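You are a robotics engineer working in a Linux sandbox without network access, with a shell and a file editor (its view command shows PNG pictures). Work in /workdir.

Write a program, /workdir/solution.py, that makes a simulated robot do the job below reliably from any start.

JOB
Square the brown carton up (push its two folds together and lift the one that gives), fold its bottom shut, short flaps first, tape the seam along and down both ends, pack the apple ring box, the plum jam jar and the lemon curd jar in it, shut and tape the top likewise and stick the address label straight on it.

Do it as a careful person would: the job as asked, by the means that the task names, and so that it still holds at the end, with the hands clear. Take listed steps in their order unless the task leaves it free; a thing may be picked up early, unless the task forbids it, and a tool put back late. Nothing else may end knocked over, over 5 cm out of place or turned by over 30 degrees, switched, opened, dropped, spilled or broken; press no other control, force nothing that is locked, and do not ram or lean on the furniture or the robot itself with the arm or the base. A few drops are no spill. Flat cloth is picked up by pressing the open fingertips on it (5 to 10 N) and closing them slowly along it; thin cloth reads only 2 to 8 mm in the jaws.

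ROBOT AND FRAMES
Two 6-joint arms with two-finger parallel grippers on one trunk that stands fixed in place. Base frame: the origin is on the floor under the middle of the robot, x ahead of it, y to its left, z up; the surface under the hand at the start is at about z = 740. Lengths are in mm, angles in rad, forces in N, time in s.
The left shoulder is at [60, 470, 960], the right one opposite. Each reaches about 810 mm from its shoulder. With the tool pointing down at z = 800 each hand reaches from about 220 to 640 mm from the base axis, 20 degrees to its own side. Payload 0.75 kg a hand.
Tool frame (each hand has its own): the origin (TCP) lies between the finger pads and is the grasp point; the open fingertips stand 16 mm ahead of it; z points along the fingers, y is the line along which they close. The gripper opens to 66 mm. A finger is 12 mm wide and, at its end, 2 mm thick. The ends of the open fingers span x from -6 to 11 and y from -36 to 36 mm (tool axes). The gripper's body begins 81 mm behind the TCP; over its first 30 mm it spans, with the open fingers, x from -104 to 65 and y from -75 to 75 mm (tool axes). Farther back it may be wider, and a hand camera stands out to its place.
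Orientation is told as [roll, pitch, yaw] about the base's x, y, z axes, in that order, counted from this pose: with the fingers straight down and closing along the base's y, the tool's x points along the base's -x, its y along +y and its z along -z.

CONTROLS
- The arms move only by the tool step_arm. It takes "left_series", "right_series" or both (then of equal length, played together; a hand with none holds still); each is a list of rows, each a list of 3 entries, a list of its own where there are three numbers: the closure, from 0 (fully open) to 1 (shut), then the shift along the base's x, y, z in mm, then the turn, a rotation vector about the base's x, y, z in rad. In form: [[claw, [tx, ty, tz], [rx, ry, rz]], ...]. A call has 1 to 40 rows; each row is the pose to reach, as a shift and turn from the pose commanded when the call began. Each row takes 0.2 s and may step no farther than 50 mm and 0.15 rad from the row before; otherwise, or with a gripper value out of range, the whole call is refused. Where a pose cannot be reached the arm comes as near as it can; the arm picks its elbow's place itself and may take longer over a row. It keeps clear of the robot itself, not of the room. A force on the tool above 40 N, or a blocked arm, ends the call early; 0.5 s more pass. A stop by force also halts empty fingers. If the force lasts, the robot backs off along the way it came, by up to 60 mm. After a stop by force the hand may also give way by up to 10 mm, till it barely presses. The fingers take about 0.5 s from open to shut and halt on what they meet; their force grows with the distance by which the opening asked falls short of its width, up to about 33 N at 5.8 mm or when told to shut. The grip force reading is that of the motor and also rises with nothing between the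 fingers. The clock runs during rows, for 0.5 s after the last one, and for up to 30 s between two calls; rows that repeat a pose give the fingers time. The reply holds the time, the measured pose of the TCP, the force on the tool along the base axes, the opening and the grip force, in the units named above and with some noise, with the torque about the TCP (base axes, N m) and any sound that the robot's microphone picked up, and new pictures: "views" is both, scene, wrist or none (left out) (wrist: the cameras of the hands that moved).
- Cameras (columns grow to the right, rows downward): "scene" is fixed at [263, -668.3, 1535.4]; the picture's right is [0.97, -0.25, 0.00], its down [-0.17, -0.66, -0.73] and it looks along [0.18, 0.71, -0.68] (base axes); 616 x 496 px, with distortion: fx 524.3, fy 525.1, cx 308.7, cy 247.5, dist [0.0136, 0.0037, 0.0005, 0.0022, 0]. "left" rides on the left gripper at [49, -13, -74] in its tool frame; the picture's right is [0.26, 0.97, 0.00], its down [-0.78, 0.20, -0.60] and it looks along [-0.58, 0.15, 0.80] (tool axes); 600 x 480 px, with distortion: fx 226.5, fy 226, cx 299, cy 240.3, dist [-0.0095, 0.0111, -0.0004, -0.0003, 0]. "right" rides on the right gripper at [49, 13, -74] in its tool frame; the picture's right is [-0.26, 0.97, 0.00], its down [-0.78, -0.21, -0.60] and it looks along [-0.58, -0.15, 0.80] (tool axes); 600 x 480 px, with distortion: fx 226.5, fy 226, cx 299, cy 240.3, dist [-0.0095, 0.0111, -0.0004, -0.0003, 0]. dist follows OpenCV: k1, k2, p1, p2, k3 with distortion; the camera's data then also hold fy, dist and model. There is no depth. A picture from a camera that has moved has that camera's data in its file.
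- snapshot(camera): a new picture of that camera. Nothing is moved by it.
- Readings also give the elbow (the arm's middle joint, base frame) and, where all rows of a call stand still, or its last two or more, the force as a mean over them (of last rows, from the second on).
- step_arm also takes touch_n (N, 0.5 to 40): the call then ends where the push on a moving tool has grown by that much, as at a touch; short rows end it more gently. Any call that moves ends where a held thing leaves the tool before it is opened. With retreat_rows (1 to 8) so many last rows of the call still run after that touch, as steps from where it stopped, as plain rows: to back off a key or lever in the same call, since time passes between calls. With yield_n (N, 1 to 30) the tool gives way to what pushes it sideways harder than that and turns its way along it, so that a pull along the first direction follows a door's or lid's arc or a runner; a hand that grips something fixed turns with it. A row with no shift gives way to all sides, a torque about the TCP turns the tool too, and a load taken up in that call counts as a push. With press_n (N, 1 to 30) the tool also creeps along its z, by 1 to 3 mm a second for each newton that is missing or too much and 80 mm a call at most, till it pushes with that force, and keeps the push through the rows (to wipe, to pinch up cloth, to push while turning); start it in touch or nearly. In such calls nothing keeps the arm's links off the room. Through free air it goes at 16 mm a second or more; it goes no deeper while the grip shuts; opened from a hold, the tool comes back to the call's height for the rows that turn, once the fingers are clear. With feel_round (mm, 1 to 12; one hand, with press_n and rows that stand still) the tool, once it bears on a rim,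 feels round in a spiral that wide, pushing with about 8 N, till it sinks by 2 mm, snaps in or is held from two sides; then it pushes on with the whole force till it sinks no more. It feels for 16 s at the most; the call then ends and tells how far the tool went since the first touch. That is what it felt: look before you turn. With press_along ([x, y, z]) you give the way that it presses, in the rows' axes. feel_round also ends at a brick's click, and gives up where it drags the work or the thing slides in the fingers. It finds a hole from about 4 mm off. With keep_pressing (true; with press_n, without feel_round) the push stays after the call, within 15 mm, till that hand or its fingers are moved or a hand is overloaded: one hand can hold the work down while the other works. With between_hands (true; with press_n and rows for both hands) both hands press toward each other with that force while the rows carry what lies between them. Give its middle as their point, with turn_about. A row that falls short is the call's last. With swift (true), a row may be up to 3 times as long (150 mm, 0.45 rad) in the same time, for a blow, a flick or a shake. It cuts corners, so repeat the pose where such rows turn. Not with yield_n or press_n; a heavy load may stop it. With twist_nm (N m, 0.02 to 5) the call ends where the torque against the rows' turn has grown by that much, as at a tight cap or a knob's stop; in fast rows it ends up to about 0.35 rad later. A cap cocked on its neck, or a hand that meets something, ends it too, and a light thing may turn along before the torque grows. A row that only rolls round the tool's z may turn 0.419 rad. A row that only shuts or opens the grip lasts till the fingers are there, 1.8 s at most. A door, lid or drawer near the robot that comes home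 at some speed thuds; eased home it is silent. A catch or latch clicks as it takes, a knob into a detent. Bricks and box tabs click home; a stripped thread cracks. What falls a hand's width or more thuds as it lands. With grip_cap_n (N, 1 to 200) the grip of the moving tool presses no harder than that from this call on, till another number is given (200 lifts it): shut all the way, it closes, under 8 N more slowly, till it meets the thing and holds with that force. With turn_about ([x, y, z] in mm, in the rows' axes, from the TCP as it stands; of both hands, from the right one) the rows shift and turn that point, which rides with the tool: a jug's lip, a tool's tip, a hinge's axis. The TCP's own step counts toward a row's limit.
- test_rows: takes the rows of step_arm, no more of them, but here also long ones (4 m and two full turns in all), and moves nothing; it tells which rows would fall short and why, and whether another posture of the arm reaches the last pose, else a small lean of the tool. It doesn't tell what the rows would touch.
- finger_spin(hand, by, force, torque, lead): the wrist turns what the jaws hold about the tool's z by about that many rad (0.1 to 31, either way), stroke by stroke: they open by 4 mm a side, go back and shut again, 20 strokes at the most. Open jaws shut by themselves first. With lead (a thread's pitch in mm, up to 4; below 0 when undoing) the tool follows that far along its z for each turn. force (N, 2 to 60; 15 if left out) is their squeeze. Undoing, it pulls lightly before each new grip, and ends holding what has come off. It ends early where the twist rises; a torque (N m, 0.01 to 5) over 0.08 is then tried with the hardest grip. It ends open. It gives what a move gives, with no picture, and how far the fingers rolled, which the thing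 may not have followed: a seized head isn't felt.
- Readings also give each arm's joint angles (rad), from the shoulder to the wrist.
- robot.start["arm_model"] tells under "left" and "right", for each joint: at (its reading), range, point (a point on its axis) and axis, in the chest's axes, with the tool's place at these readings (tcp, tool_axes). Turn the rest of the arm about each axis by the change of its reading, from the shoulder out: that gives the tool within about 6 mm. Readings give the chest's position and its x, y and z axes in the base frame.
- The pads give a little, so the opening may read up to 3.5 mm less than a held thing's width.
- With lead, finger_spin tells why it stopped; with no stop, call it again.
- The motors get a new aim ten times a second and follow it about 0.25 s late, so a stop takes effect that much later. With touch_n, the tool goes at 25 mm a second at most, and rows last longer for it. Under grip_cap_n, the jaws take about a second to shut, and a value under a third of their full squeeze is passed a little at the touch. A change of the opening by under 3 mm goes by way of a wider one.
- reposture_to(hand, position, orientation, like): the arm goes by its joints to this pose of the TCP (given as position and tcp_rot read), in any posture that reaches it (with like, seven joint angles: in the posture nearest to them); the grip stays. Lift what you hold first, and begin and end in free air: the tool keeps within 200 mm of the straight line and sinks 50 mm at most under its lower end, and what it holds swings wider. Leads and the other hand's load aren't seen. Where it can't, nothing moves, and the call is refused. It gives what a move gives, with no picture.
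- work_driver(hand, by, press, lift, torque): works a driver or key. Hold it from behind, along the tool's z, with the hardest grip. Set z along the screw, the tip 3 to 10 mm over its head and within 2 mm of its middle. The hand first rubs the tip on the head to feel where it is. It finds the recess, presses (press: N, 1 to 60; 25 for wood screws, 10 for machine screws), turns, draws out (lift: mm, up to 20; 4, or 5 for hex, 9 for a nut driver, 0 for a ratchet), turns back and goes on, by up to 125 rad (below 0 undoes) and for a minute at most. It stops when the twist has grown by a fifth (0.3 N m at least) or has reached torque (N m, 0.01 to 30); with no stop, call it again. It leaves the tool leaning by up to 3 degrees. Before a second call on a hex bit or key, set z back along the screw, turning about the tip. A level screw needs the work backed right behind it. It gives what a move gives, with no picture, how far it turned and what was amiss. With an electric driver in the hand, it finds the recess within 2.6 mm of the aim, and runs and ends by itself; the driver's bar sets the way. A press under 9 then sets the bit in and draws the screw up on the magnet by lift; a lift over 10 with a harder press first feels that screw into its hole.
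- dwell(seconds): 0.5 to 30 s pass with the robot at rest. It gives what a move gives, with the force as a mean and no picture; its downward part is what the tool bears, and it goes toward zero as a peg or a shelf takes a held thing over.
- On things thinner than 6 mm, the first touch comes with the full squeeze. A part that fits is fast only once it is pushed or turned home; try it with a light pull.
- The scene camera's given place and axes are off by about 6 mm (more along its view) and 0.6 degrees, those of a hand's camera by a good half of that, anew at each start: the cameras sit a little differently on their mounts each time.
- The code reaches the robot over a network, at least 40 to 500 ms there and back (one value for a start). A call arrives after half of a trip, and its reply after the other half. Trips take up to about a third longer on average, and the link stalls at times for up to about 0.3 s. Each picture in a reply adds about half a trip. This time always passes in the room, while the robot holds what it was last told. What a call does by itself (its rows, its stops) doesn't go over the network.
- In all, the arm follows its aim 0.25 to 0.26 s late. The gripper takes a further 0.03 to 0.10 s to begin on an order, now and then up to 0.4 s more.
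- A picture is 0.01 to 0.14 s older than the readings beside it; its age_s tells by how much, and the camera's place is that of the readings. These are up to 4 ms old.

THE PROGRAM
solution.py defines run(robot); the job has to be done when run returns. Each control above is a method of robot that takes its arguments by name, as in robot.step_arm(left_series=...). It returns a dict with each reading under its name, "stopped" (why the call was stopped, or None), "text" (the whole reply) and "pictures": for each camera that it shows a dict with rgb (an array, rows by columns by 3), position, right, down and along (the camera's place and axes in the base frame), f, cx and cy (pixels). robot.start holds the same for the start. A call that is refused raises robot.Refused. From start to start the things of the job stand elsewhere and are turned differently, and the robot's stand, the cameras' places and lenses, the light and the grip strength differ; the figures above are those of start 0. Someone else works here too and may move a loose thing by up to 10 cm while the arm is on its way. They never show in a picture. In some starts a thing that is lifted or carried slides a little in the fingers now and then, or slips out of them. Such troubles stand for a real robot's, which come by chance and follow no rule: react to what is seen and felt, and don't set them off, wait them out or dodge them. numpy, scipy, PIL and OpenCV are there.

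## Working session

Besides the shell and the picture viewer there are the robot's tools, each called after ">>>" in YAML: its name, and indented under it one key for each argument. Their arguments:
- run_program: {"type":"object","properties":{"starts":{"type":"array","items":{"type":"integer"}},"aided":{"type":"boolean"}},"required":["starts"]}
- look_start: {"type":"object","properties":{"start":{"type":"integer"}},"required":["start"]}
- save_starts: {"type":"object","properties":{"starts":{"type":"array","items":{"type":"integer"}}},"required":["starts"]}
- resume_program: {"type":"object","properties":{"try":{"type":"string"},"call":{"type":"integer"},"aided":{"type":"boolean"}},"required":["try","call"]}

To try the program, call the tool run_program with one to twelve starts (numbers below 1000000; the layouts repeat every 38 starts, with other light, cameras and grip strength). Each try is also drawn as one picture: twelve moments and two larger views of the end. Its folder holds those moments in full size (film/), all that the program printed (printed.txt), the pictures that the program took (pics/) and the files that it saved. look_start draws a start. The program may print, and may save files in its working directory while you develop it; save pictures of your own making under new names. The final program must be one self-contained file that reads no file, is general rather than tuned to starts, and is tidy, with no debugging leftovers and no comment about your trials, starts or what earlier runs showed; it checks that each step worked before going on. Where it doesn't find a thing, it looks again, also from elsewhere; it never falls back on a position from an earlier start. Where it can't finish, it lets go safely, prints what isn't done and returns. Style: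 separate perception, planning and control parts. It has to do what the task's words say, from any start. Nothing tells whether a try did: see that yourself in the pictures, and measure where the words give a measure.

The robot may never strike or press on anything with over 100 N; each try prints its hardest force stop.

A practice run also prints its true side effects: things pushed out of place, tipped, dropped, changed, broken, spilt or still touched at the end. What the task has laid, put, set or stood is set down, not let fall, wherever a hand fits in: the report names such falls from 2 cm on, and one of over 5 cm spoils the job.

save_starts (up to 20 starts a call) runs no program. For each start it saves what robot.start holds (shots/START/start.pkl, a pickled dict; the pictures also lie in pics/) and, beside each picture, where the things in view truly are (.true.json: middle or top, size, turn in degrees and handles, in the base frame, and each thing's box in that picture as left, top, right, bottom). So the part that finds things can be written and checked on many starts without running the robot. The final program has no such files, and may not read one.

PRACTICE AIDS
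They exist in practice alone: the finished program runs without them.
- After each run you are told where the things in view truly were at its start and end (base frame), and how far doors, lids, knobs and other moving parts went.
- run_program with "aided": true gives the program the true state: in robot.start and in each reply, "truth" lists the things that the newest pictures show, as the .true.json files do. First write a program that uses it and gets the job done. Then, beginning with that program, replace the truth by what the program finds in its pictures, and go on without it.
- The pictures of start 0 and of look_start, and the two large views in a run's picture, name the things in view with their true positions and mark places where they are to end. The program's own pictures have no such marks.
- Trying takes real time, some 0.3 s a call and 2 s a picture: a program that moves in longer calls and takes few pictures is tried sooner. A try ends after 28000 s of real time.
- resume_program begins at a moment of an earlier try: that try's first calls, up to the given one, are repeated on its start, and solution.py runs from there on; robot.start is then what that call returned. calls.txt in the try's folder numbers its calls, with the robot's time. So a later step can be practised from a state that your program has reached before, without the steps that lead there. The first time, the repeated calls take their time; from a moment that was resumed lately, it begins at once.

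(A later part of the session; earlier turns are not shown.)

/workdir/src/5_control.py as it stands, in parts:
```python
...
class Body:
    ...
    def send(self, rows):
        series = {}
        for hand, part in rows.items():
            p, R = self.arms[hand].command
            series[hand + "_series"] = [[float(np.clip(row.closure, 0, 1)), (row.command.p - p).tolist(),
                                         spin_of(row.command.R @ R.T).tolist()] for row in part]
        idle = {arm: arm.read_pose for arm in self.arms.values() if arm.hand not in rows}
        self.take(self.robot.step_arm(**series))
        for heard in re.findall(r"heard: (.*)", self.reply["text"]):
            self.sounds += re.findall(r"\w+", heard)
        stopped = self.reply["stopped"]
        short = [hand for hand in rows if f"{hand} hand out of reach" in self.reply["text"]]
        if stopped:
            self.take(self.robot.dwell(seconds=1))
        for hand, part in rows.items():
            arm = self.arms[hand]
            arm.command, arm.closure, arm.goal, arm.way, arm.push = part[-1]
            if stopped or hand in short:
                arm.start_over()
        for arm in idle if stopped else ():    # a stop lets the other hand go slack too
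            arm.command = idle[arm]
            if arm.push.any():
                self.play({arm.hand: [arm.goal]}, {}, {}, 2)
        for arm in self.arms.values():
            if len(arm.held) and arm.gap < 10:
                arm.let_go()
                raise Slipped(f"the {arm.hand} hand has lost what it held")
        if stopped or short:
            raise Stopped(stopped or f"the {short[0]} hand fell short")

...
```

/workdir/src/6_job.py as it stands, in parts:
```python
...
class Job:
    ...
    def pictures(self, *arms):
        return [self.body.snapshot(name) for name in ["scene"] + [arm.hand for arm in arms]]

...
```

>>> run_program:
  starts: [204,205,206,207,208,209,210,211,212,213]

```text
start 204: the program ran to its end; ended at 1311 s after 719 calls; force stops 0; side effects: none; picture: runs/087_start204/film.png
truly, at the start (base frame, mm): brown carton middle [310.0, -99.0, 744.0], turned -86.0 degrees; apple ring box middle [557.0, 119.0, 771.0], turned -4.0 degrees; brown carton inside top [268.0, -102.0, 825.0], turned -86.0 degrees; plum jam jar middle [385.0, 110.0, 775.0], turned -140.0 degrees; lemon curd jar middle [293.0, 236.0, 775.0], turned 171.0 degrees; address label middle [431.0, 233.0, 815.0], turned -74.0 degrees; brown carton left wall middle [308.0, -74.0, 750.0], turned to 2.0 degrees (shut 90.0, open 0.0); brown carton left top flap middle [393.0, -68.0, 750.0], turned to 0.0 degrees (shut 90.0, open 0.0); brown carton front top flap middle [398.0, -93.0, 744.0], turned to 0.0 degrees (shut 90.0, open 0.0); brown carton left bottom flap middle [223.0, -80.0, 750.0], turned to 0.0 degrees (shut 90.0, open 0.0); brown carton front bottom flap middle [221.0, -106.0, 744.0], turned to 0.0 degrees (shut 90.0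, open 0.0); brown carton back wall middle [321.0, -259.0, 753.0], turned to 178.0 degrees (shut 90.0, open 0.0); brown carton back top flap middle [410.0, -252.0, 753.0], turned to 0.0 degrees (shut 90.0, open 0.0); brown carton right wall middle [323.0, -284.0, 747.0], turned to 2.0 degrees (shut 90.0, open 0.0); brown carton back bottom flap middle [233.0, -265.0, 753.0], turned to 0.0 degrees (shut 90.0, open 0.0); brown carton right top flap middle [408.0, -278.0, 747.0], turned to -0.0 degrees (shut 90.0, open 0.0)
truly, at the end (base frame, mm): brown carton middle [466.0, 25.0, 792.0], turned -30.0 degrees; address label middle [445.0, -10.0, 842.0], turned -120.0 degrees; brown carton back top flap middle [410.0, -84.0, 840.0], turned to 89.8 degrees (shut 90.0, open 0.0); brown carton back wall middle [389.0, -119.0, 792.0], turned to 92.4 degrees (shut 90.0, open 0.0); brown carton left wall middle [336.0, 7.0, 792.0], turned to 87.6 degrees (shut 90.0, open 0.0); brown carton left top flap middle [372.0, -12.0, 836.0], turned to 89.9 degrees (shut 90.0, open 0.0); brown carton front top flap middle [446.0, -10.0, 840.0], turned to 90.2 degrees (shut 90.0, open 0.0); brown carton right top flap middle [484.0, -82.0, 836.0], turned to 89.9 degrees (shut 90.0, open 0.0); label feeder middle [456.0, 240.0, 777.0], turned -74.0 degrees
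truly, parts that move: brown carton left wall turns from 90 (shut) to 0 (open) degrees: 2 at the start, 2 to 135 on the way, 87.6 at the end; brown carton left top flap turns from 90 (shut) to 0 (open) degrees: 0 at the start, 0 to 106.6 on the way, 89.9 at the end; brown carton front top flap turns from 90 (shut) to 0 (open) degrees: 0 at the start, -1.3 to 90.3 on the way, 90.2 at the end; brown carton left bottom flap turns from 90 (shut) to 0 (open) degrees: 0 at the start, 0 to 109.2 on the way, 89.7 at the end; brown carton front bottom flap turns from 90 (shut) to 0 (open) degrees: 0 at the start, -0.6 to 90.3 on the way, 90 at the end; brown carton back wall turns from 90 (shut) to 0 (open) degrees: 178 at the start, 45 to 178 on the way, 92.4 at the end; brown carton back top flap turns from 90 (shut) to 0 (open) degrees: 0 at the start, -1 to 90.3 on the way, 89.8 at the end; brown carton right wall turns from 90 (shut) to 0 (open) degrees: 2 at the start, 2 to 135 on the way, 87.6 at the end
The carton is packed, taped and labelled.

start 205: the program ran to its end; ended at 1441 s after 779 calls; force stops 0; side effects: none; picture: runs/087_start205/film.png
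truly, at the start (base frame, mm): apple ring box middle [410.0, 172.0, 771.0], turned 173.0 degrees; brown carton inside top [456.0, -167.0, 825.0], turned -104.0 degrees; plum jam jar middle [418.0, 60.0, 775.0], turned -163.0 degrees; lemon curd jar middle [329.0, 23.0, 775.0], turned 147.0 degrees; address label middle [556.0, 98.0, 815.0], turned -96.0 degrees; brown carton left bottom flap middle [420.0, -132.0, 750.0], turned to 0.0 degrees (shut 90.0, open 0.0); brown carton front bottom flap middle [410.0, -156.0, 744.0], turned to 0.0 degrees (shut 90.0, open 0.0); brown carton back bottom flap middle [372.0, -311.0, 753.0], turned to 0.0 degrees (shut 90.0, open 0.0); brown carton right bottom flap middle [370.0, -336.0, 747.0], turned to -0.0 degrees (shut 90.0, open 0.0); brown carton left wall middle [503.0, -153.0, 750.0], turned to 2.0 degrees (shut 90.0, open 0.0); brown carton back wall middle [458.0, -332.0, 753.0], turned to 178.0 degrees (shut 90.0, open 0.0); label feeder middle [582.0, 95.0, 777.0], turned -96.0 degrees; brown carton right wall middle [452.0, -357.0, 747.0], turned to 2.0 degrees (shut 90.0, open 0.0); brown carton left top flap middle [585.0, -173.0, 750.0], turned to 0.0 degrees (shut 90.0, open 0.0); brown carton front top flap middle [583.0, -198.0, 744.0], turned to 0.0 degrees (shut 90.0, open 0.0)
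truly, at the end (base frame, mm): brown carton middle [399.0, -63.0, 792.0], turned 0.0 degrees; apple ring box middle [335.0, 66.0, 771.0], turned 90.0 degrees; plum jam jar middle [448.0, -113.0, 784.0], turned -94.0 degrees; lemon curd jar middle [441.0, -181.0, 784.0], turned -46.0 degrees; address label middle [556.0, 98.0, 815.0], turned -96.0 degrees; brown carton left top flap middle [295.0, -145.0, 877.0], turned to 0.2 degrees (shut 90.0, open 0.0); brown carton left wall middle [295.0, -145.0, 792.0], turned to 88.0 degrees (shut 90.0, open 0.0); brown carton back top flap middle [405.0, -226.0, 881.0], turned to 1.2 degrees (shut 90.0, open 0.0); brown carton front top flap middle [399.0, -64.0, 881.0], turned to 0.6 degrees (shut 90.0, open 0.0); brown carton left bottom flap middle [336.0, -144.0, 748.0], turned to 89.8 degrees (shut 90.0, open 0.0); brown carton back wall middle [405.0, -227.0, 792.0], turned to 92.0 degrees (shut 90.0, open 0.0); brown carton back bottom flap middle [405.0, -186.0, 744.0], turned to 89.9 degrees (shut 90.0, open 0.0); brown carton right top flap middle [509.0, -145.0, 877.0], turned to 0.2 degrees (shut 90.0, open 0.0); brown carton front bottom flap middle [399.0, -104.0, 744.0], turned to 90.1 degrees (shut 90.0, open 0.0); brown carton right bottom flap middle [468.0, -146.0, 748.0], turned to 89.7 degrees (shut 90.0, open 0.0); brown carton right wall middle [509.0, -145.0, 792.0], turned to 88.0 degrees (shut 90.0, open 0.0)
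truly, parts that move: brown carton left bottom flap turns from 90 (shut) to 0 (open) degrees: 0 at the start, 0 to 112.8 on the way, 89.8 at the end; brown carton front bottom flap turns from 90 (shut) to 0 (open) degrees: 0 at the start, -0.1 to 90.3 on the way, 90.1 at the end; brown carton back bottom flap turns from 90 (shut) to 0 (open) degrees: 0 at the start, -2.5 to 90.3 on the way, 89.9 at the end; brown carton right bottom flap turns from 90 (shut) to 0 (open) degrees: -0 at the start, -0 to 111.2 on the way, 89.7 at the end; brown carton left wall turns from 90 (shut) to 0 (open) degrees: 2 at the start, 2 to 135 on the way, 88 at the end; brown carton back wall turns from 90 (shut) to 0 (open) degrees: 178 at the start, 45 to 178 on the way, 92 at the end; brown carton right wall turns from 90 (shut) to 0 (open) degrees: 2 at the start, 2 to 135 on the way, 88 at the end; brown carton left top flap turns from 90 (shut) to 0 (open) degrees: 0 at the start, 0 to 0.2 on the way, 0.2 at the end
Stopped: the goods could not be picked up. Not done: pack the goods, fold the top shut, tape the top, stick the label on.

start 206: the program ran to its end; ended at 439 s after 209 calls; force stops 1, the hardest at 43 N; side effects: none; picture: runs/087_start206/film.png
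truly, at the start (base frame, mm): brown carton middle [467.0, -172.0, 744.0], turned -85.0 degrees; apple ring box middle [552.0, 19.0, 771.0], turned 3.0 degrees; brown carton inside top [425.0, -176.0, 825.0], turned -85.0 degrees; plum jam jar middle [407.0, 46.0, 775.0], turned 97.0 degrees; lemon curd jar middle [384.0, 128.0, 775.0], turned 80.0 degrees; address label middle [603.0, 137.0, 815.0], turned -100.0 degrees; brown carton left bottom flap middle [380.0, -155.0, 750.0], turned to 0.0 degrees (shut 90.0, open 0.0); brown carton front bottom flap middle [379.0, -180.0, 744.0], turned to 0.0 degrees (shut 90.0, open 0.0); brown carton back bottom flap middle [393.0, -339.0, 753.0], turned to 0.0 degrees (shut 90.0, open 0.0); brown carton left wall middle [465.0, -147.0, 750.0], turned to 2.0 degrees (shut 90.0, open 0.0); brown carton right bottom flap middle [399.0, -364.0, 747.0], turned to -0.0 degrees (shut 90.0, open 0.0); brown carton back wall middle [482.0, -331.0, 753.0], turned to 178.0 degrees (shut 90.0, open 0.0); brown carton right wall middle [484.0, -357.0, 747.0], turned to 2.0 degrees (shut 90.0, open 0.0); brown carton left top flap middle [549.0, -139.0, 750.0], turned to 0.0 degrees (shut 90.0, open 0.0); brown carton front top flap middle [556.0, -164.0, 744.0], turned to 0.0 degrees (shut 90.0, open 0.0); brown carton back top flap middle [570.0, -323.0, 753.0], turned to 0.0 degrees (shut 90.0, open 0.0)
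truly, at the end (base frame, mm): brown carton middle [403.0, -110.0, 871.0], turned 165.0 degrees; apple ring box middle [454.0, 149.0, 771.0], turned -90.0 degrees; plum jam jar middle [407.0, 46.0, 775.0], turned 97.0 degrees; lemon curd jar middle [384.0, 128.0, 775.0], turned 80.0 degrees; address label middle [603.0, 137.0, 815.0], turned -100.0 degrees; brown carton right bottom flap middle [314.0, -172.0, 928.0], turned to 72.2 degrees (shut 90.0, open 0.0); brown carton right wall middle [277.0, -161.0, 871.0], turned to 87.9 degrees (shut 90.0, open 0.0); brown carton back bottom flap middle [357.0, -267.0, 960.0], turned to 0.1 degrees (shut 90.0, open 0.0); brown carton back wall middle [357.0, -267.0, 871.0], turned to 92.1 degrees (shut 90.0, open 0.0); brown carton front bottom flap middle [403.0, -111.0, 960.0], turned to 1.2 degrees (shut 90.0, open 0.0); brown carton right top flap middle [277.0, -161.0, 786.0], turned to 0.1 degrees (shut 90.0, open 0.0); brown carton left bottom flap middle [452.0, -206.0, 939.0], turned to 54.8 degrees (shut 90.0, open 0.0); brown carton back top flap middle [357.0, -266.0, 782.0], turned to 1.3 degrees (shut 90.0, open 0.0); brown carton left wall middle [483.0, -215.0, 871.0], turned to 87.9 degrees (shut 90.0, open 0.0); brown carton front top flap middle [404.0, -109.0, 782.0], turned to -0.8 degrees (shut 90.0, open 0.0); brown carton left top flap middle [483.0, -215.0, 786.0], turned to 0.0 degrees (shut 90.0, open 0.0)
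truly, parts that move: brown carton left bottom flap turns from 90 (shut) to 0 (open) degrees: 0 at the start, 0 to 99.1 on the way, 54.8 at the end; brown carton front bottom flap turns from 90 (shut) to 0 (open) degrees: 0 at the start, -0.2 to 14.7 on the way, 1.2 at the end; brown carton back bottom flap turns from 90 (shut) to 0 (open) degrees: 0 at the start, 0 to 2.5 on the way, 0.1 at the end; brown carton left wall turns from 90 (shut) to 0 (open) degrees: 2 at the start, 2 to 135 on the way, 87.9 at the end; brown carton right bottom flap turns from 90 (shut) to 0 (open) degrees: -0 at the start, -0 to 121 on the way, 72.2 at the end; brown carton back wall turns from 90 (shut) to 0 (open) degrees: 178 at the start, 45 to 178 on the way, 92.1 at the end; brown carton right wall turns from 90 (shut) to 0 (open) degrees: 2 at the start, 2 to 135 on the way, 87.9 at the end; brown carton left top flap turns from 90 (shut) to 0 (open) degrees: 0 at the start, 0 to 0 on the way, 0 at the end
Stopped: stopped in row 4 (right hand): the force on the tool passed its limit at 43 N (the readings are from after the stop); the commanded pose is now the measured one. Not done: fold the bottom shut, tape the bottom, lay the carton down, stand the carton upright, pack the goods, fold the top shut, tape the top, stick the label on.

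start 207: the program ran to its end; ended at 858 s after 434 calls; force stops 0; side effects: none; picture: runs/087_start207/film.png
truly, at the start (base frame, mm): brown carton middle [483.0, -169.0, 744.0], turned -79.0 degrees; apple ring box middle [443.0, 53.0, 771.0], turned 8.0 degrees; brown carton inside top [442.0, -177.0, 825.0], turned -79.0 degrees; plum jam jar middle [303.0, -45.0, 777.0], turned -4.0 degrees; lemon curd jar middle [423.0, 138.0, 775.0], turned -163.0 degrees; address label middle [603.0, 173.0, 815.0], turned -63.0 degrees; brown carton left bottom flap middle [395.0, -161.0, 750.0], turned to 0.0 degrees (shut 90.0, open 0.0); brown carton front bottom flap middle [396.0, -186.0, 744.0], turned to 0.0 degrees (shut 90.0, open 0.0); brown carton left wall middle [478.0, -144.0, 750.0], turned to 2.0 degrees (shut 90.0, open 0.0); brown carton back bottom flap middle [427.0, -343.0, 753.0], turned to 0.0 degrees (shut 90.0, open 0.0); brown carton right bottom flap middle [436.0, -367.0, 747.0], turned to -0.0 degrees (shut 90.0, open 0.0); brown carton back wall middle [514.0, -326.0, 753.0], turned to 178.0 degrees (shut 90.0, open 0.0); brown carton left top flap middle [562.0, -128.0, 750.0], turned to 0.0 degrees (shut 90.0, open 0.0); label feeder middle [626.0, 185.0, 777.0], turned -63.0 degrees; brown carton front top flap middle [570.0, -152.0, 744.0], turned to 0.0 degrees (shut 90.0, open 0.0); brown carton right wall middle [519.0, -351.0, 747.0], turned to 2.0 degrees (shut 90.0, open 0.0)
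truly, at the end (base frame, mm): brown carton middle [399.0, -65.0, 792.0], turned 0.0 degrees; apple ring box middle [442.0, 53.0, 771.0], turned 8.0 degrees; plum jam jar middle [441.0, -110.0, 784.0], turned -78.0 degrees; lemon curd jar middle [423.0, 138.0, 775.0], turned -163.0 degrees; address label middle [603.0, 173.0, 815.0], turned -63.0 degrees; brown carton left top flap middle [293.0, -147.0, 877.0], turned to 0.0 degrees (shut 90.0, open 0.0); brown carton back top flap middle [401.0, -228.0, 881.0], turned to 0.9 degrees (shut 90.0, open 0.0); brown carton left wall middle [293.0, -147.0, 792.0], turned to 89.0 degrees (shut 90.0, open 0.0); brown carton front top flap middle [399.0, -66.0, 881.0], turned to 0.9 degrees (shut 90.0, open 0.0); brown carton back wall middle [401.0, -229.0, 792.0], turned to 91.0 degrees (shut 90.0, open 0.0); brown carton left bottom flap middle [334.0, -147.0, 748.0], turned to 89.8 degrees (shut 90.0, open 0.0); brown carton back bottom flap middle [401.0, -188.0, 744.0], turned to 89.9 degrees (shut 90.0, open 0.0); brown carton right top flap middle [507.0, -147.0, 877.0], turned to 0.3 degrees (shut 90.0, open 0.0); brown carton front bottom flap middle [399.0, -106.0, 744.0], turned to 90.1 degrees (shut 90.0, open 0.0); brown carton right bottom flap middle [466.0, -148.0, 748.0], turned to 89.8 degrees (shut 90.0, open 0.0); brown carton right wall middle [507.0, -147.0, 792.0], turned to 89.0 degrees (shut 90.0, open 0.0)
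truly, parts that move: brown carton left bottom flap turns from 90 (shut) to 0 (open) degrees: 0 at the start, 0 to 113.7 on the way, 89.8 at the end; brown carton front bottom flap turns from 90 (shut) to 0 (open) degrees: 0 at the start, -0.8 to 90.3 on the way, 90.1 at the end; brown carton left wall turns from 90 (shut) to 0 (open) degrees: 2 at the start, 2 to 135 on the way, 89 at the end; brown carton back bottom flap turns from 90 (shut) to 0 (open) degrees: 0 at the start, -3.8 to 90.3 on the way, 89.9 at the end; brown carton right bottom flap turns from 90 (shut) to 0 (open) degrees: -0 at the start, -0 to 125.7 on the way, 89.8 at the end; brown carton back wall turns from 90 (shut) to 0 (open) degrees: 178 at the start, 45 to 178 on the way, 91 at the end; brown carton left top flap turns from 90 (shut) to 0 (open) degrees: 0 at the start, 0 to 0 on the way, 0 at the end; brown carton front top flap turns from 90 (shut) to 0 (open) degrees: 0 at the start, -1.1 to 9.2 on the way, 0.9 at the end
Stopped: no free route. Not done: pack the goods, fold the top shut, tape the top, stick the label on.

start 208: the program ran to its end; ended at 1437 s after 741 calls; force stops 0; side effects: none; picture: runs/087_start208/film.png
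truly, at the start (base frame, mm): brown carton middle [449.0, -143.0, 744.0], turned -84.0 degrees; apple ring box middle [597.0, 48.0, 772.0], turned -21.0 degrees; brown carton inside top [407.0, -148.0, 825.0], turned -84.0 degrees; plum jam jar middle [439.0, 55.0, 775.0], turned -76.0 degrees; lemon curd jar middle [442.0, 186.0, 775.0], turned -115.0 degrees; address label middle [567.0, 184.0, 815.0], turned -84.0 degrees; brown carton left bottom flap middle [362.0, -127.0, 750.0], turned to 0.0 degrees (shut 90.0, open 0.0); brown carton front bottom flap middle [361.0, -153.0, 744.0], turned to 0.0 degrees (shut 90.0, open 0.0); brown carton left wall middle [447.0, -118.0, 750.0], turned to 2.0 degrees (shut 90.0, open 0.0); brown carton back bottom flap middle [378.0, -312.0, 753.0], turned to 0.0 degrees (shut 90.0, open 0.0); brown carton right bottom flap middle [384.0, -336.0, 747.0], turned to -0.0 degrees (shut 90.0, open 0.0); brown carton back wall middle [466.0, -302.0, 753.0], turned to 178.0 degrees (shut 90.0, open 0.0); brown carton left top flap middle [531.0, -109.0, 750.0], turned to 0.0 degrees (shut 90.0, open 0.0); brown carton front top flap middle [538.0, -134.0, 744.0], turned to 0.0 degrees (shut 90.0, open 0.0); brown carton right wall middle [469.0, -327.0, 747.0], turned to 2.0 degrees (shut 90.0, open 0.0); label feeder middle [593.0, 187.0, 777.0], turned -84.0 degrees
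truly, at the end (base frame, mm): brown carton middle [471.0, 16.0, 792.0], turned -31.0 degrees; address label middle [453.0, -20.0, 842.0], turned -121.0 degrees; brown carton back top flap middle [413.0, -92.0, 840.0], turned to 89.7 degrees (shut 90.0, open 0.0); brown carton back wall middle [392.0, -127.0, 792.0], turned to 92.4 degrees (shut 90.0, open 0.0); brown carton left wall middle [340.0, 0.0, 792.0], turned to 87.6 degrees (shut 90.0, open 0.0); brown carton left top flap middle [375.0, -20.0, 836.0], turned to 89.9 degrees (shut 90.0, open 0.0); brown carton front top flap middle [450.0, -19.0, 840.0], turned to 90.2 degrees (shut 90.0, open 0.0); brown carton right top flap middle [487.0, -91.0, 836.0], turned to 89.9 degrees (shut 90.0, open 0.0)
truly, parts that move: brown carton left bottom flap turns from 90 (shut) to 0 (open) degrees: 0 at the start, 0 to 112.9 on the way, 89.7 at the end; brown carton front bottom flap turns from 90 (shut) to 0 (open) degrees: 0 at the start, 0 to 90.3 on the way, 90 at the end; brown carton left wall turns from 90 (shut) to 0 (open) degrees: 2 at the start, 2 to 135 on the way, 87.6 at the end; brown carton back bottom flap turns from 90 (shut) to 0 (open) degrees: 0 at the start, -0.8 to 90.3 on the way, 90 at the end; brown carton right bottom flap turns from 90 (shut) to 0 (open) degrees: -0 at the start, -0 to 109.3 on the way, 89.7 at the end; brown carton back wall turns from 90 (shut) to 0 (open) degrees: 178 at the start, 45 to 178 on the way, 92.4 at the end; brown carton left top flap turns from 90 (shut) to 0 (open) degrees: 0 at the start, 0 to 106.7 on the way, 89.9 at the end; brown carton front top flap turns from 90 (shut) to 0 (open) degrees: 0 at the start, -2.3 to 90.3 on the way, 90.2 at the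 end
The carton is packed, taped and labelled.

start 209: the program ran to its end; ended at 1542 s after 798 calls; force stops 0; side effects: none; picture: runs/087_start209/film.png
truly, at the start (base frame, mm): brown carton middle [428.0, -160.0, 744.0], turned -95.0 degrees; apple ring box middle [353.0, 61.0, 771.0], turned 5.0 degrees; brown carton inside top [386.0, -156.0, 825.0], turned -95.0 degrees; plum jam jar middle [308.0, 254.0, 775.0], turned 14.0 degrees; lemon curd jar middle [432.0, 147.0, 775.0], turned -69.0 degrees; address label middle [583.0, 158.0, 815.0], turned -53.0 degrees; brown carton left bottom flap middle [346.0, -127.0, 750.0], turned to 0.0 degrees (shut 90.0, open 0.0); brown carton left wall middle [430.0, -135.0, 750.0], turned to 2.0 degrees (shut 90.0, open 0.0); brown carton front bottom flap middle [340.0, -152.0, 744.0], turned to 0.0 degrees (shut 90.0, open 0.0); brown carton back bottom flap middle [326.0, -311.0, 753.0], turned to 0.0 degrees (shut 90.0, open 0.0); brown carton back wall middle [414.0, -319.0, 753.0], turned to 178.0 degrees (shut 90.0, open 0.0); brown carton left top flap middle [515.0, -142.0, 750.0], turned to 0.0 degrees (shut 90.0, open 0.0); brown carton front top flap middle [517.0, -167.0, 744.0], turned to 0.0 degrees (shut 90.0, open 0.0); brown carton right bottom flap middle [328.0, -336.0, 747.0], turned to -0.0 degrees (shut 90.0, open 0.0); brown carton right wall middle [412.0, -344.0, 747.0], turned to 2.0 degrees (shut 90.0, open 0.0); brown carton back top flap middle [503.0, -327.0, 753.0], turned to 0.0 degrees (shut 90.0, open 0.0)
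truly, at the end (base frame, mm): brown carton middle [473.0, 19.0, 792.0], turned -31.0 degrees; address label middle [452.0, -11.0, 842.0], turned -121.0 degrees; brown carton back top flap middle [416.0, -90.0, 840.0], turned to 89.7 degrees (shut 90.0, open 0.0); brown carton back wall middle [395.0, -125.0, 792.0], turned to 92.3 degrees (shut 90.0, open 0.0); brown carton left wall middle [342.0, 2.0, 792.0], turned to 87.7 degrees (shut 90.0, open 0.0); brown carton left top flap middle [378.0, -18.0, 836.0], turned to 89.9 degrees (shut 90.0, open 0.0); brown carton front top flap middle [453.0, -16.0, 840.0], turned to 90.2 degrees (shut 90.0, open 0.0); brown carton right top flap middle [490.0, -88.0, 836.0], turned to 89.9 degrees (shut 90.0, open 0.0)
truly, parts that move: brown carton left bottom flap turns from 90 (shut) to 0 (open) degrees: 0 at the start, 0 to 110 on the way, 89.7 at the end; brown carton left wall turns from 90 (shut) to 0 (open) degrees: 2 at the start, 2 to 135 on the way, 87.7 at the end; brown carton front bottom flap turns from 90 (shut) to 0 (open) degrees: 0 at the start, -0.3 to 90.3 on the way, 90 at the end; brown carton back bottom flap turns from 90 (shut) to 0 (open) degrees: 0 at the start, -4.8 to 90.3 on the way, 90 at the end; brown carton back wall turns from 90 (shut) to 0 (open) degrees: 178 at the start, 45 to 178 on the way, 92.3 at the end; brown carton left top flap turns from 90 (shut) to 0 (open) degrees: 0 at the start, 0 to 106.5 on the way, 89.9 at the end; brown carton front top flap turns from 90 (shut) to 0 (open) degrees: 0 at the start, -2.5 to 90.3 on the way, 90.2 at the end; brown carton right bottom flap turns from 90 (shut) to 0 (open) degrees: -0 at the start, -0 to 109.6 on the way, 89.7 at the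 end
The carton is packed, taped and labelled.

start 210: the program ran to its end; ended at 1711 s after 768 calls; force stops 0; side effects: none; picture: runs/087_start210/film.png
truly, at the start (base frame, mm): brown carton middle [453.0, -125.0, 744.0], turned -107.0 degrees; apple ring box middle [419.0, 73.0, 771.0], turned -3.0 degrees; brown carton inside top [413.0, -113.0, 826.0], turned -107.0 degrees; plum jam jar middle [427.0, 154.0, 775.0], turned -1.0 degrees; lemon curd jar middle [329.0, 145.0, 775.0], turned -91.0 degrees; address label middle [556.0, 168.0, 815.0], turned -83.0 degrees; brown carton left bottom flap middle [379.0, -77.0, 750.0], turned to 0.0 degrees (shut 90.0, open 0.0); brown carton front bottom flap middle [368.0, -100.0, 744.0], turned to 0.0 degrees (shut 90.0, open 0.0); brown carton back bottom flap middle [322.0, -253.0, 753.0], turned to 0.0 degrees (shut 90.0, open 0.0); brown carton left wall middle [460.0, -101.0, 750.0], turned to 2.0 degrees (shut 90.0, open 0.0); label feeder middle [582.0, 171.0, 777.0], turned -83.0 degrees; brown carton right bottom flap middle [319.0, -278.0, 747.0], turned to -0.0 degrees (shut 90.0, open 0.0); brown carton back wall middle [407.0, -278.0, 753.0], turned to 178.0 degrees (shut 90.0, open 0.0); brown carton right wall middle [400.0, -303.0, 747.0], turned to 2.0 degrees (shut 90.0, open 0.0); brown carton left top flap middle [542.0, -125.0, 750.0], turned to 0.0 degrees (shut 90.0, open 0.0); brown carton front top flap middle [538.0, -150.0, 744.0], turned to -0.0 degrees (shut 90.0, open 0.0)
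truly, at the end (base frame, mm): brown carton middle [479.0, 15.0, 792.0], turned -30.0 degrees; address label middle [460.0, -24.0, 842.0], turned -122.0 degrees; brown carton back top flap middle [422.0, -94.0, 840.0], turned to 89.7 degrees (shut 90.0, open 0.0); brown carton back wall middle [401.0, -129.0, 792.0], turned to 92.4 degrees (shut 90.0, open 0.0); brown carton left top flap middle [384.0, -22.0, 836.0], turned to 89.9 degrees (shut 90.0, open 0.0); brown carton left wall middle [348.0, -3.0, 792.0], turned to 87.6 degrees (shut 90.0, open 0.0); brown carton front top flap middle [458.0, -20.0, 840.0], turned to 90.2 degrees (shut 90.0, open 0.0); brown carton right top flap middle [496.0, -92.0, 836.0], turned to 89.9 degrees (shut 90.0, open 0.0)
truly, parts that move: brown carton left bottom flap turns from 90 (shut) to 0 (open) degrees: 0 at the start, 0 to 113.7 on the way, 89.7 at the end; brown carton front bottom flap turns from 90 (shut) to 0 (open) degrees: 0 at the start, -0.1 to 90.3 on the way, 90 at the end; brown carton back bottom flap turns from 90 (shut) to 0 (open) degrees: 0 at the start, -1.7 to 90.3 on the way, 90 at the end; brown carton left wall turns from 90 (shut) to 0 (open) degrees: 2 at the start, 2 to 135 on the way, 87.6 at the end; brown carton right bottom flap turns from 90 (shut) to 0 (open) degrees: -0 at the start, -0 to 137.3 on the way, 89.7 at the end; brown carton back wall turns from 90 (shut) to 0 (open) degrees: 178 at the start, 45 to 178 on the way, 92.4 at the end; brown carton right wall turns from 90 (shut) to 0 (open) degrees: 2 at the start, 2 to 135 on the way, 87.6 at the end; brown carton left top flap turns from 90 (shut) to 0 (open) degrees: 0 at the start, 0 to 106.3 on the way, 89.9 at the end
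The carton is packed, taped and labelled.

start 211: the program ran to its end; ended at 1578 s after 747 calls; force stops 0; side effects: none; picture: runs/087_start211/film.png
truly, at the start (base frame, mm): brown carton middle [417.0, -70.0, 744.0], turned -91.0 degrees; apple ring box middle [512.0, 133.0, 771.0], turned 178.0 degrees; brown carton inside top [375.0, -69.0, 825.0], turned -91.0 degrees; plum jam jar middle [339.0, 157.0, 775.0], turned 158.0 degrees; lemon curd jar middle [360.0, 254.0, 775.0], turned 26.0 degrees; address label middle [473.0, 246.0, 815.0], turned -83.0 degrees; label feeder middle [499.0, 249.0, 777.0], turned -83.0 degrees; brown carton left bottom flap middle [333.0, -44.0, 750.0], turned to 0.0 degrees (shut 90.0, open 0.0); brown carton front bottom flap middle [328.0, -69.0, 744.0], turned to 0.0 degrees (shut 90.0, open 0.0); brown carton left wall middle [418.0, -45.0, 750.0], turned to 2.0 degrees (shut 90.0, open 0.0); brown carton back bottom flap middle [327.0, -229.0, 753.0], turned to 0.0 degrees (shut 90.0, open 0.0); brown carton right bottom flap middle [331.0, -254.0, 747.0], turned to -0.0 degrees (shut 90.0, open 0.0); brown carton back wall middle [416.0, -230.0, 753.0], turned to 178.0 degrees (shut 90.0, open 0.0); brown carton left top flap middle [502.0, -45.0, 750.0], turned to 0.0 degrees (shut 90.0, open 0.0); brown carton front top flap middle [506.0, -70.0, 744.0], turned to 0.0 degrees (shut 90.0, open 0.0); brown carton back top flap middle [505.0, -230.0, 753.0], turned to 0.0 degrees (shut 90.0, open 0.0)
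truly, at the end (base frame, mm): brown carton middle [474.0, 15.0, 792.0], turned -31.0 degrees; address label middle [456.0, -20.0, 842.0], turned -121.0 degrees; brown carton back top flap middle [416.0, -94.0, 840.0], turned to 89.7 degrees (shut 90.0, open 0.0); brown carton back wall middle [395.0, -129.0, 792.0], turned to 92.4 degrees (shut 90.0, open 0.0); brown carton left top flap middle [378.0, -22.0, 836.0], turned to 89.9 degrees (shut 90.0, open 0.0); brown carton left wall middle [343.0, -2.0, 792.0], turned to 87.6 degrees (shut 90.0, open 0.0); brown carton front top flap middle [453.0, -20.0, 840.0], turned to 90.2 degrees (shut 90.0, open 0.0)
truly, parts that move: brown carton left bottom flap turns from 90 (shut) to 0 (open) degrees: 0 at the start, 0 to 110 on the way, 89.7 at the end; brown carton front bottom flap turns from 90 (shut) to 0 (open) degrees: 0 at the start, -0.1 to 90.3 on the way, 90 at the end; brown carton left wall turns from 90 (shut) to 0 (open) degrees: 2 at the start, 2 to 135 on the way, 87.6 at the end; brown carton back bottom flap turns from 90 (shut) to 0 (open) degrees: 0 at the start, -3.8 to 90.3 on the way, 90 at the end; brown carton right bottom flap turns from 90 (shut) to 0 (open) degrees: -0 at the start, -0 to 108.5 on the way, 89.7 at the end; brown carton back wall turns from 90 (shut) to 0 (open) degrees: 178 at the start, 45 to 178 on the way, 92.4 at the end; brown carton left top flap turns from 90 (shut) to 0 (open) degrees: 0 at the start, 0 to 106.8 on the way, 89.9 at the end; brown carton front top flap turns from 90 (shut) to 0 (open) degrees: 0 at the start, -1.4 to 90.3 on the way, 90.2 at the end
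The carton is packed, taped and labelled.

start 212: the program ran to its end; ended at 1370 s after 722 calls; force stops 0; side effects: none; picture: runs/087_start212/film.png
truly, at the start (base frame, mm): brown carton middle [455.0, -49.0, 744.0], turned -80.0 degrees; apple ring box middle [452.0, 210.0, 771.0], turned 8.0 degrees; brown carton inside top [414.0, -57.0, 825.0], turned -80.0 degrees; plum jam jar middle [360.0, 126.0, 775.0], turned -72.0 degrees; lemon curd jar middle [303.0, 273.0, 775.0], turned -140.0 degrees; address label middle [618.0, 238.0, 815.0], turned -98.0 degrees; brown carton left bottom flap middle [367.0, -40.0, 750.0], turned to 0.0 degrees (shut 90.0, open 0.0); brown carton front bottom flap middle [368.0, -65.0, 744.0], turned to 0.0 degrees (shut 90.0, open 0.0); brown carton left wall middle [450.0, -25.0, 750.0], turned to 2.0 degrees (shut 90.0, open 0.0); brown carton back bottom flap middle [397.0, -223.0, 753.0], turned to 0.0 degrees (shut 90.0, open 0.0); brown carton left top flap middle [534.0, -9.0, 750.0], turned to 0.0 degrees (shut 90.0, open 0.0); brown carton front top flap middle [542.0, -33.0, 744.0], turned to 0.0 degrees (shut 90.0, open 0.0); brown carton back wall middle [484.0, -207.0, 753.0], turned to 178.0 degrees (shut 90.0, open 0.0); brown carton back top flap middle [571.0, -190.0, 753.0], turned to 0.0 degrees (shut 90.0, open 0.0); label feeder middle [644.0, 234.0, 777.0], turned -98.0 degrees
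truly, at the end (base frame, mm): brown carton middle [472.0, 20.0, 792.0], turned -30.0 degrees; address label middle [454.0, -15.0, 842.0], turned -120.0 degrees; brown carton back top flap middle [417.0, -90.0, 840.0], turned to 89.7 degrees (shut 90.0, open 0.0); brown carton back wall middle [396.0, -125.0, 792.0], turned to 92.4 degrees (shut 90.0, open 0.0); brown carton left top flap middle [377.0, -18.0, 836.0], turned to 89.9 degrees (shut 90.0, open 0.0); brown carton left wall middle [341.0, 0.0, 792.0], turned to 87.6 degrees (shut 90.0, open 0.0); brown carton front top flap middle [452.0, -15.0, 840.0], turned to 90.2 degrees (shut 90.0, open 0.0)
truly, parts that move: brown carton left bottom flap turns from 90 (shut) to 0 (open) degrees: 0 at the start, 0 to 110.6 on the way, 89.7 at the end; brown carton front bottom flap turns from 90 (shut) to 0 (open) degrees: 0 at the start, -0.3 to 90.3 on the way, 90 at the end; brown carton left wall turns from 90 (shut) to 0 (open) degrees: 2 at the start, 2 to 135 on the way, 87.6 at the end; brown carton back bottom flap turns from 90 (shut) to 0 (open) degrees: 0 at the start, -3.4 to 90.3 on the way, 90 at the end; brown carton left top flap turns from 90 (shut) to 0 (open) degrees: 0 at the start, 0 to 106.8 on the way, 89.9 at the end; brown carton front top flap turns from 90 (shut) to 0 (open) degrees: 0 at the start, -1.1 to 90.3 on the way, 90.2 at the end; brown carton back wall turns from 90 (shut) to 0 (open) degrees: 178 at the start, 45 to 178 on the way, 92.4 at the end; brown carton back top flap turns from 90 (shut) to 0 (open) degrees: 0 at the start, -1.1 to 90.3 on the way, 89.7 at the end
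The carton is packed, taped and labelled.

start 213: the program ran to its end; ended at 588 s after 293 calls; force stops 1, the hardest at 40 N; side effects: none; picture: runs/087_start213/film.png
truly, at the start (base frame, mm): apple ring box middle [599.0, -63.0, 772.0], turned 172.0 degrees; brown carton inside top [480.0, -217.0, 825.0], turned -90.0 degrees; plum jam jar middle [540.0, 155.0, 775.0], turned -87.0 degrees; lemon curd jar middle [399.0, 158.0, 775.0], turned -88.0 degrees; address label middle [632.0, 88.0, 815.0], turned -90.0 degrees; brown carton left bottom flap middle [437.0, -192.0, 750.0], turned to 0.0 degrees (shut 90.0, open 0.0); brown carton front bottom flap middle [433.0, -217.0, 744.0], turned to 0.0 degrees (shut 90.0, open 0.0); brown carton back bottom flap middle [433.0, -377.0, 753.0], turned to 0.0 degrees (shut 90.0, open 0.0); brown carton left wall middle [522.0, -192.0, 750.0], turned to 2.0 degrees (shut 90.0, open 0.0); brown carton right bottom flap middle [437.0, -402.0, 747.0], turned to -0.0 degrees (shut 90.0, open 0.0); brown carton back wall middle [522.0, -377.0, 753.0], turned to 178.0 degrees (shut 90.0, open 0.0); brown carton right wall middle [522.0, -402.0, 747.0], turned to 2.0 degrees (shut 90.0, open 0.0); brown carton left top flap middle [607.0, -192.0, 750.0], turned to 0.0 degrees (shut 90.0, open 0.0); brown carton front top flap middle [611.0, -217.0, 744.0], turned to 0.0 degrees (shut 90.0, open 0.0); brown carton back top flap middle [611.0, -377.0, 753.0], turned to 0.0 degrees (shut 90.0, open 0.0); brown carton right top flap middle [607.0, -402.0, 747.0], turned to -0.0 degrees (shut 90.0, open 0.0)
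truly, at the end (base frame, mm): brown carton middle [383.0, -79.0, 869.0], turned -171.0 degrees; apple ring box middle [467.0, 128.0, 771.0], turned -91.0 degrees; plum jam jar middle [540.0, 155.0, 775.0], turned -87.0 degrees; lemon curd jar middle [399.0, 158.0, 775.0], turned -88.0 degrees; address label middle [632.0, 88.0, 815.0], turned -90.0 degrees; brown carton right bottom flap middle [325.0, -171.0, 931.0], turned to 65.0 degrees (shut 90.0, open 0.0); brown carton right wall middle [289.0, -176.0, 870.0], turned to 88.6 degrees (shut 90.0, open 0.0); brown carton back bottom flap middle [405.0, -239.0, 960.0], turned to 1.3 degrees (shut 90.0, open 0.0); brown carton front bottom flap middle [383.0, -78.0, 958.0], turned to 0.9 degrees (shut 90.0, open 0.0); brown carton right top flap middle [289.0, -177.0, 785.0], turned to 0.2 degrees (shut 90.0, open 0.0); brown carton back wall middle [405.0, -241.0, 871.0], turned to 91.4 degrees (shut 90.0, open 0.0); brown carton left bottom flap middle [463.0, -148.0, 931.0], turned to 65.7 degrees (shut 90.0, open 0.0); brown carton back top flap middle [405.0, -242.0, 782.0], turned to 0.1 degrees (shut 90.0, open 0.0); brown carton front top flap middle [384.0, -80.0, 780.0], turned to 0.2 degrees (shut 90.0, open 0.0); brown carton left wall middle [500.0, -144.0, 870.0], turned to 88.6 degrees (shut 90.0, open 0.0); brown carton left top flap middle [500.0, -145.0, 785.0], turned to 0.0 degrees (shut 90.0, open 0.0)
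truly, parts that move: brown carton left bottom flap turns from 90 (shut) to 0 (open) degrees: 0 at the start, 0 to 110.3 on the way, 65.7 at the end; brown carton front bottom flap turns from 90 (shut) to 0 (open) degrees: 0 at the start, -0.3 to 12.4 on the way, 0.9 at the end; brown carton back bottom flap turns from 90 (shut) to 0 (open) degrees: 0 at the start, -2.3 to 2.6 on the way, 1.3 at the end; brown carton left wall turns from 90 (shut) to 0 (open) degrees: 2 at the start, 2 to 135 on the way, 88.6 at the end; brown carton right bottom flap turns from 90 (shut) to 0 (open) degrees: -0 at the start, -0 to 110 on the way, 65 at the end; brown carton back wall turns from 90 (shut) to 0 (open) degrees: 178 at the start, 45 to 178 on the way, 91.4 at the end; brown carton right wall turns from 90 (shut) to 0 (open) degrees: 2 at the start, 2 to 135 on the way, 88.6 at the end; brown carton left top flap turns from 90 (shut) to 0 (open) degrees: 0 at the start, 0 to 0 on the way, 0 at the end
Stopped: stopped in row 4 (right hand): the force on the tool passed its limit at 40 N (the readings are from after the stop); the commanded pose is now the measured one. Not done: fold the bottom shut, tape the bottom, lay the carton down, stand the carton upright, pack the goods, fold the top shut, tape the top, stick the label on.
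```

```bash
cd /workdir; for s in 206 213 207; do echo == $s; tail -32 runs/087_start$s/calls.txt | sed 's/ s / /; s/step_arm//' | tr '\n' ';'; echo; done; echo == 205;  sed -n '480,$p' runs/087_start205/calls.txt | sed 's/\.[0-9] s / /; s/step_arm//; s/snapshot/S/' | tail -100 | tr '\n' ';'; python3 tmp/m.py tmp/a.png $(ls runs/087_start206/pics/*.png | tail -3) $(ls runs/087_start213/pics/*.png | tail -3); python3 tmp/m.py tmp/b.png $(ls runs/087_start207/pics/*.png | tail -3) $(ls runs/087_start205/pics/*.png | tail -9); sed -n 261,325p src/6_job.py; sed -n 256,378p src/4_plan.py
```

```text
== 206
178 373.1 ;179 375.0 ;180 377.2 ;181 378.6 ;182 384.8 ;183 384.9 snapshot;184 385.2 snapshot;185 385.5 snapshot;186 388.2 ;187 389.5 ;188 390.7 ;189 392.0 ;190 392.2 snapshot;191 392.4 snapshot;192 392.7 snapshot;193 397.4 ;194 398.9 ;195 403.1 ;196 404.6 ;197 412.6 ;198 412.7 snapshot;199 413.0 snapshot;200 413.2 snapshot;201 417.6 ;202 418.9 ;203 420.6 dwell;204 421.9 ;205 424.1 ;206 425.8 ;207 430.9 ;208 432.0 ;209 439.3 ;
== 213
262 525.3 ;263 527.3 ;264 529.2 ;265 530.6 ;266 537.0 ;267 537.1 snapshot;268 537.2 snapshot;269 537.3 snapshot;270 541.3 ;271 542.4 ;272 543.6 ;273 544.8 ;274 544.9 snapshot;275 544.9 snapshot;276 545.0 snapshot;277 549.4 ;278 550.8 ;279 555.0 ;280 556.3 ;281 563.7 ;282 563.8 snapshot;283 563.9 snapshot;284 564.0 snapshot;285 568.2 ;286 570.0 ;287 571.6 dwell;288 572.7 ;289 574.7 ;290 576.3 ;291 581.6 ;292 582.6 ;293 588.2 ;
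== 207
403 798.7 ;404 800.8 ;405 803.5 ;406 804.6 ;407 808.3 ;408 809.3 ;409 809.5 snapshot;410 809.8 snapshot;411 810.0 snapshot;412 814.1 snapshot;413 814.4 snapshot;414 814.6 snapshot;415 817.8 ;416 822.3 ;417 822.5 snapshot;418 822.8 snapshot;419 825.1 ;420 826.2 ;421 827.3 ;422 827.5 snapshot;423 827.7 snapshot;424 830.6 ;425 832.5 ;426 834.2 ;427 837.0 ;428 839.0 ;429 840.3 ;430 843.2 ;431 850.1 ;432 852.2 ;433 853.6 ;434 858.1 ;
== 205
680 1247 S;681 1247 S;682 1249 ;683 1253 ;684 1253 S;685 1253 S;686 1256 ;687 1258 ;688 1258 S;689 1267 ;690 1269 ;691 1269 S;692 1272 ;693 1273 S;694 1279 ;695 1279 S;696 1281 ;697 1282 ;698 1282 S;699 1283 S;700 1283 S;701 1287 S;702 1287 S;703 1287 S;704 1289 ;705 1293 ;706 1293 S;707 1293 S;708 1298 ;709 1299 ;710 1299 S;711 1299 S;712 1299 S;713 1304 S;714 1304 S;715 1304 S;716 1307 ;717 1310 ;718 1310 S;719 1311 S;720 1314 ;721 1316 ;722 1316 S;723 1323 ;724 1323 S;725 1331 ;726 1338 ;727 1338 S;728 1343 ;729 1343 S;730 1345 ;731 1346 ;732 1346 S;733 1346 S;734 1346 S;735 1351 S;736 1351 S;737 1351 S;738 1353 ;739 1357 ;740 1357 S;741 1357 S;742 1361 ;743 1364 ;744 1364 S;745 1368 ;746 1368 S;747 1376 ;748 1378 ;749 1378 S;750 1386 ;751 1388 ;752 1388 S;753 1390 ;754 1391 ;755 1391 S;756 1391 S;757 1392 S;758 1396 S;759 1396 S;760 1396 S;761 1398 ;762 1402 ;763 1402 S;764 1402 S;765 1406 ;766 1409 ;767 1409 S;768 1412 ;769 1413 S;770 1421 ;771 1422 ;772 1423 S;773 1431 ;774 1433 ;775 1433 S;776 1436 ;777 1438 ;778 1439 ;779 1441 ;    def pack_goods(self):
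        """Pack with the right hand; the left one brings what is beyond its reach."""
        scene = self.scene
        for attempt in range(20):
            waiting = [name for name in GOODS if name in scene.places]
            if not waiting:
                return
            self.look_round()
            self.centre_carton(30)
            spaces = self.spaces()
            ready = {name: grasp_headings(scene, spaces[RIGHT], name, scene.places[name], PACKING_HOLD)
                     for name in waiting}
            name = next((name for name in waiting if ready[name]), None)
            if name is None:
                waiting.sort(key=lambda name: norm(scene.places[name][:2] - (310, 60)))
                plan = (first_move(scene, spaces, [(plan_relay, name) for name in waiting])
                        or first_move(scene, spaces, [(plan_parking, name) for name in waiting]))
                require(plan, f"the {waiting[0]} is out of reach")
                self.move(plan)
            else:
                self.put_in(name, ready[name][0])
        raise Trouble("the goods could not be picked up")

    def put_in(self, name, toward):
        """Pack one of the goods: the box at the carton's near end, the jars side by side at the far one."""
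        def over(inward, height):
            return in_carton(self.scene.carton, name, end, side, inward, height)

        def bring():
            self.carry(arm, over(20, 200), 1010)
            if self.look_at_carton(self.left, arm) > 1:
                arm.go(over(20, 200))
            arm.settle(1.5, 1)
            arm.go(over(12, 60), step=14)
            arm.go(over(1, 20), step=8)
            return over(0, -2)

        arm, end = self.right, -1 if name == APPLES else 1
        side = -1 if {JAM, CURD} & set(self.scene.places) == {name} else 1
        if self.transfer(arm, name, toward, PACKING_HOLD, bring):
            arm.go(over(4, 30), step=6)
            arm.go(over(19, 150), step=15)
            arm.shift(Z * 30)

    # ---- squaring -----------------------------------------------------------

    def make_room(self):
        """Move the goods that are in the way, and slide the flat carton to where both hands reach it."""
        scene = self.scene
        for attempt in range(14):
            self.look_round()
            plan, move = plan_room(scene, self.spaces(0.4), self.spaces())
            if move:
                self.move(move)
            elif plan.place is scene.places[FLAT_CARTON]:
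                return
            else:
                self.slide_flat_carton(plan.place, plan.toward)
        raise Trouble("the flat carton is out of reach")

    def slide_flat_carton(self, goal, toward):
        """Press on the flat carton and draw it along, unless it is not where it was."""
        def on_top(place, height):
            return {hand: [pose] for hand, pose in on_flat_carton(place, height, toward).items()}

def grasp_headings(scene, space, name, place, hold, margin=3):
    """Headings with which a hand can take a thing up or set it down, the most reachable first."""
    def crowding(toward):
        postures = trace(space.chain, [moved(grasp(name, place, toward, hold), Z * z) for z in (0, 70)], False)
        if postures is None:
            return None
        clear = space.clearance(postures).min()
        spare = min(space.chain.room(q) for q in postures)
        return None if clear < margin else -min(clear, 25) - 100 * min(spare, 0.3) + 5 * abs(postures[0, 5])

    space = space.among(scene.solids(name))
    headings = place[2] + vec(0, 180) if name == APPLES else range(-180, 180, 20)
    scores = {toward: crowding(toward) for toward in headings}
    return sorted((toward for toward in scores if scores[toward] is not None), key=scores.get)


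def in_the_way(scene, name, place):
    """Whether a thing there would hinder the work on the carton."""
    x, y, _ = scene.spot(0)
    return apart(solid(name, place), [slab(x - 150, x + 215, -900, y + 122, 900)]) < 0


def free_places(scene, name, margin):
    """Places on the table for one of the goods, out of the way and with room round them for the fingers."""
    others = scene.solids(name)[2:]
    xs, ys = np.arange(max(scene.edge + 45, 270), 640, 20), np.arange(30, scene.mat[1] + 456, 12)
    for place in itertools.product(xs, ys, range(-90, 90, 30) if name == APPLES else [0]):
        thing = solid(name, place)
        corners = footprint(thing)
        if (corners[:, 0].min() > scene.edge + 12 and corners[:, 1].max() < scene.mat[1] + 483
                and not in_the_way(scene, name, place) and apart(thing, others) > 15 + margin):
            yield vec(*place)


Move = namedtuple("Move", "name hand hold start_heading place end_heading")


def plan_move(scene, spaces, name, places, margin):
    """How one hand can take one of the goods to the first of some places that allows it, or None."""
    ways = [(hand, hold, grasp_headings(scene, spaces[hand], name, scene.places[name], hold, margin))
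            for hold in HOLDS if name == APPLES or not hold.cant for hand in HANDS]
    ways = [way for way in ways if way[2]][:6]
    for place in places if ways else ():
        for hand, hold, starts in ways:
            ends = grasp_headings(scene, spaces[hand], name, place, hold._replace(cant=0), max(margin, -3))
            if ends:
                return Move(name, hand, hold, starts[0], place, ends[0])
    return None


def low_way(scene, space, start, end):
    """Poses that take a held thing between the other things, without rising or leaving the table, or None."""
    space, middle = space.among(scene.solids()[1:]), between(start, end, 0.5)
    across = np.cross(Z, unit_rows(end.p - start.p))
    for aside in 0, 40, -40, 80, -80, 120, -120:
        via = moved(middle, across * aside)
        if via.p[0] > scene.edge + 35 and via.p[1] < scene.mat[1] + 460 and space.allows([start, via, end], 0):
            return via, end
    return None


def plan_parking(scene, spaces, name, margin, room=None):
    """A move that takes one of the goods out of the carton's way and of a room, toward the robot."""
    def cost(place):
        return (0.3 * norm((place - scene.places[name])[:2]) + 0.3 * place[0]
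                + abs(footprint(solid(name, place))[:, 1].min() - 90))

    return plan_move(scene, spaces, name, (place for place in sorted(free_places(scene, name, margin), key=cost)
                                           if room is None or not hinders(name, place, room, 8)), margin)


def plan_shunting(scene, spaces, name, margin, room=None):
    """A move that takes one of the goods farther from where the right hand can park another."""
    def away(place):
        return place[1] + 0.5 * abs(place[0] - scene.edge - 70)

    places = sorted(free_places(scene, name, margin), key=away, reverse=True)
    return plan_move(scene, spaces, name, (
        place for place in places if away(place) > away(scene.places[name]) + 30
        and (room is None or not hinders(name, place, room, 8))), margin)


def first_move(scene, spaces, choices, *more):
    """The first move that one of some (planner, name) finds; if none does, the fingers may pass closer by."""
    plans = (planner(scene, spaces, name, margin, *more) for margin in (3, -4, -11) for planner, name in choices)
    return next((plan for plan in plans if plan), None)


def plan_room(scene, half_shut, opened):
    """A way to square the carton and the move that must come first, if any, given the hands' spaces."""
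    for reach in 618, 640:    # the farther out, the less strength the left arm has to lift its fold
        plan = plan_squaring(scene, half_shut, reach)
        if plan and not plan.hindering:
            return plan, None
        move = plan and first_move(scene, opened, [(plan_parking, name) for name in plan.hindering] + [
            (plan_shunting, name) for name in GOODS if name not in plan.hindering], plan.room)
        if move:
            return plan, move
    now = scene.places[FLAT_CARTON]
    for aside in 30, 0, -15:    # the right hand alone can draw it to where the left one reaches it
        place = vec(max(380, scene.edge + 95), now[1] + aside, now[2])
        if norm(place - now) > 20 and apart(solid(FLAT_CARTON, place), scene.solids(FLAT_CARTON)[1:]) > 12:
            return Squaring(place, None, None, []), None
    raise Trouble("no room can be made to square the carton")


def plan_relay(scene, spaces, name, margin):
    """A move that brings one of the goods to where the right hand, with some to spare, can take it."""
    places = sorted(free_places(scene, name, margin), key=lambda place: norm(place[:2] - (310, 60)))
    return plan_move(scene, spaces, name, (
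        place for place in places if place[0] < 480 and place[1] < 170
        and all(grasp_headings(scene, spaces[RIGHT], name, place + d, PACKING_HOLD)
                for d in (ZERO, vec(5, 5, 5), vec(0, -5, -5)))), margin)


def in_carton(carton, name, end, side, inward, height):
    """Pose over a thing's place in the carton, tilted so that the hand passes the flaps."""
    tilt = turn(carton.n, -11 * end)
    R = tilt @ lean(carton.n * side, 24)
    resting = 749 + (KINDS[name].size[2] - 8) * cos(11) + 26 * sin(11)
    return Pose(level(carton.middle, resting + height) + carton.e * (34 - inward) * end + carton.n * 35 * side
                - R[:, 0] * FINGERTIP[0], R)
```

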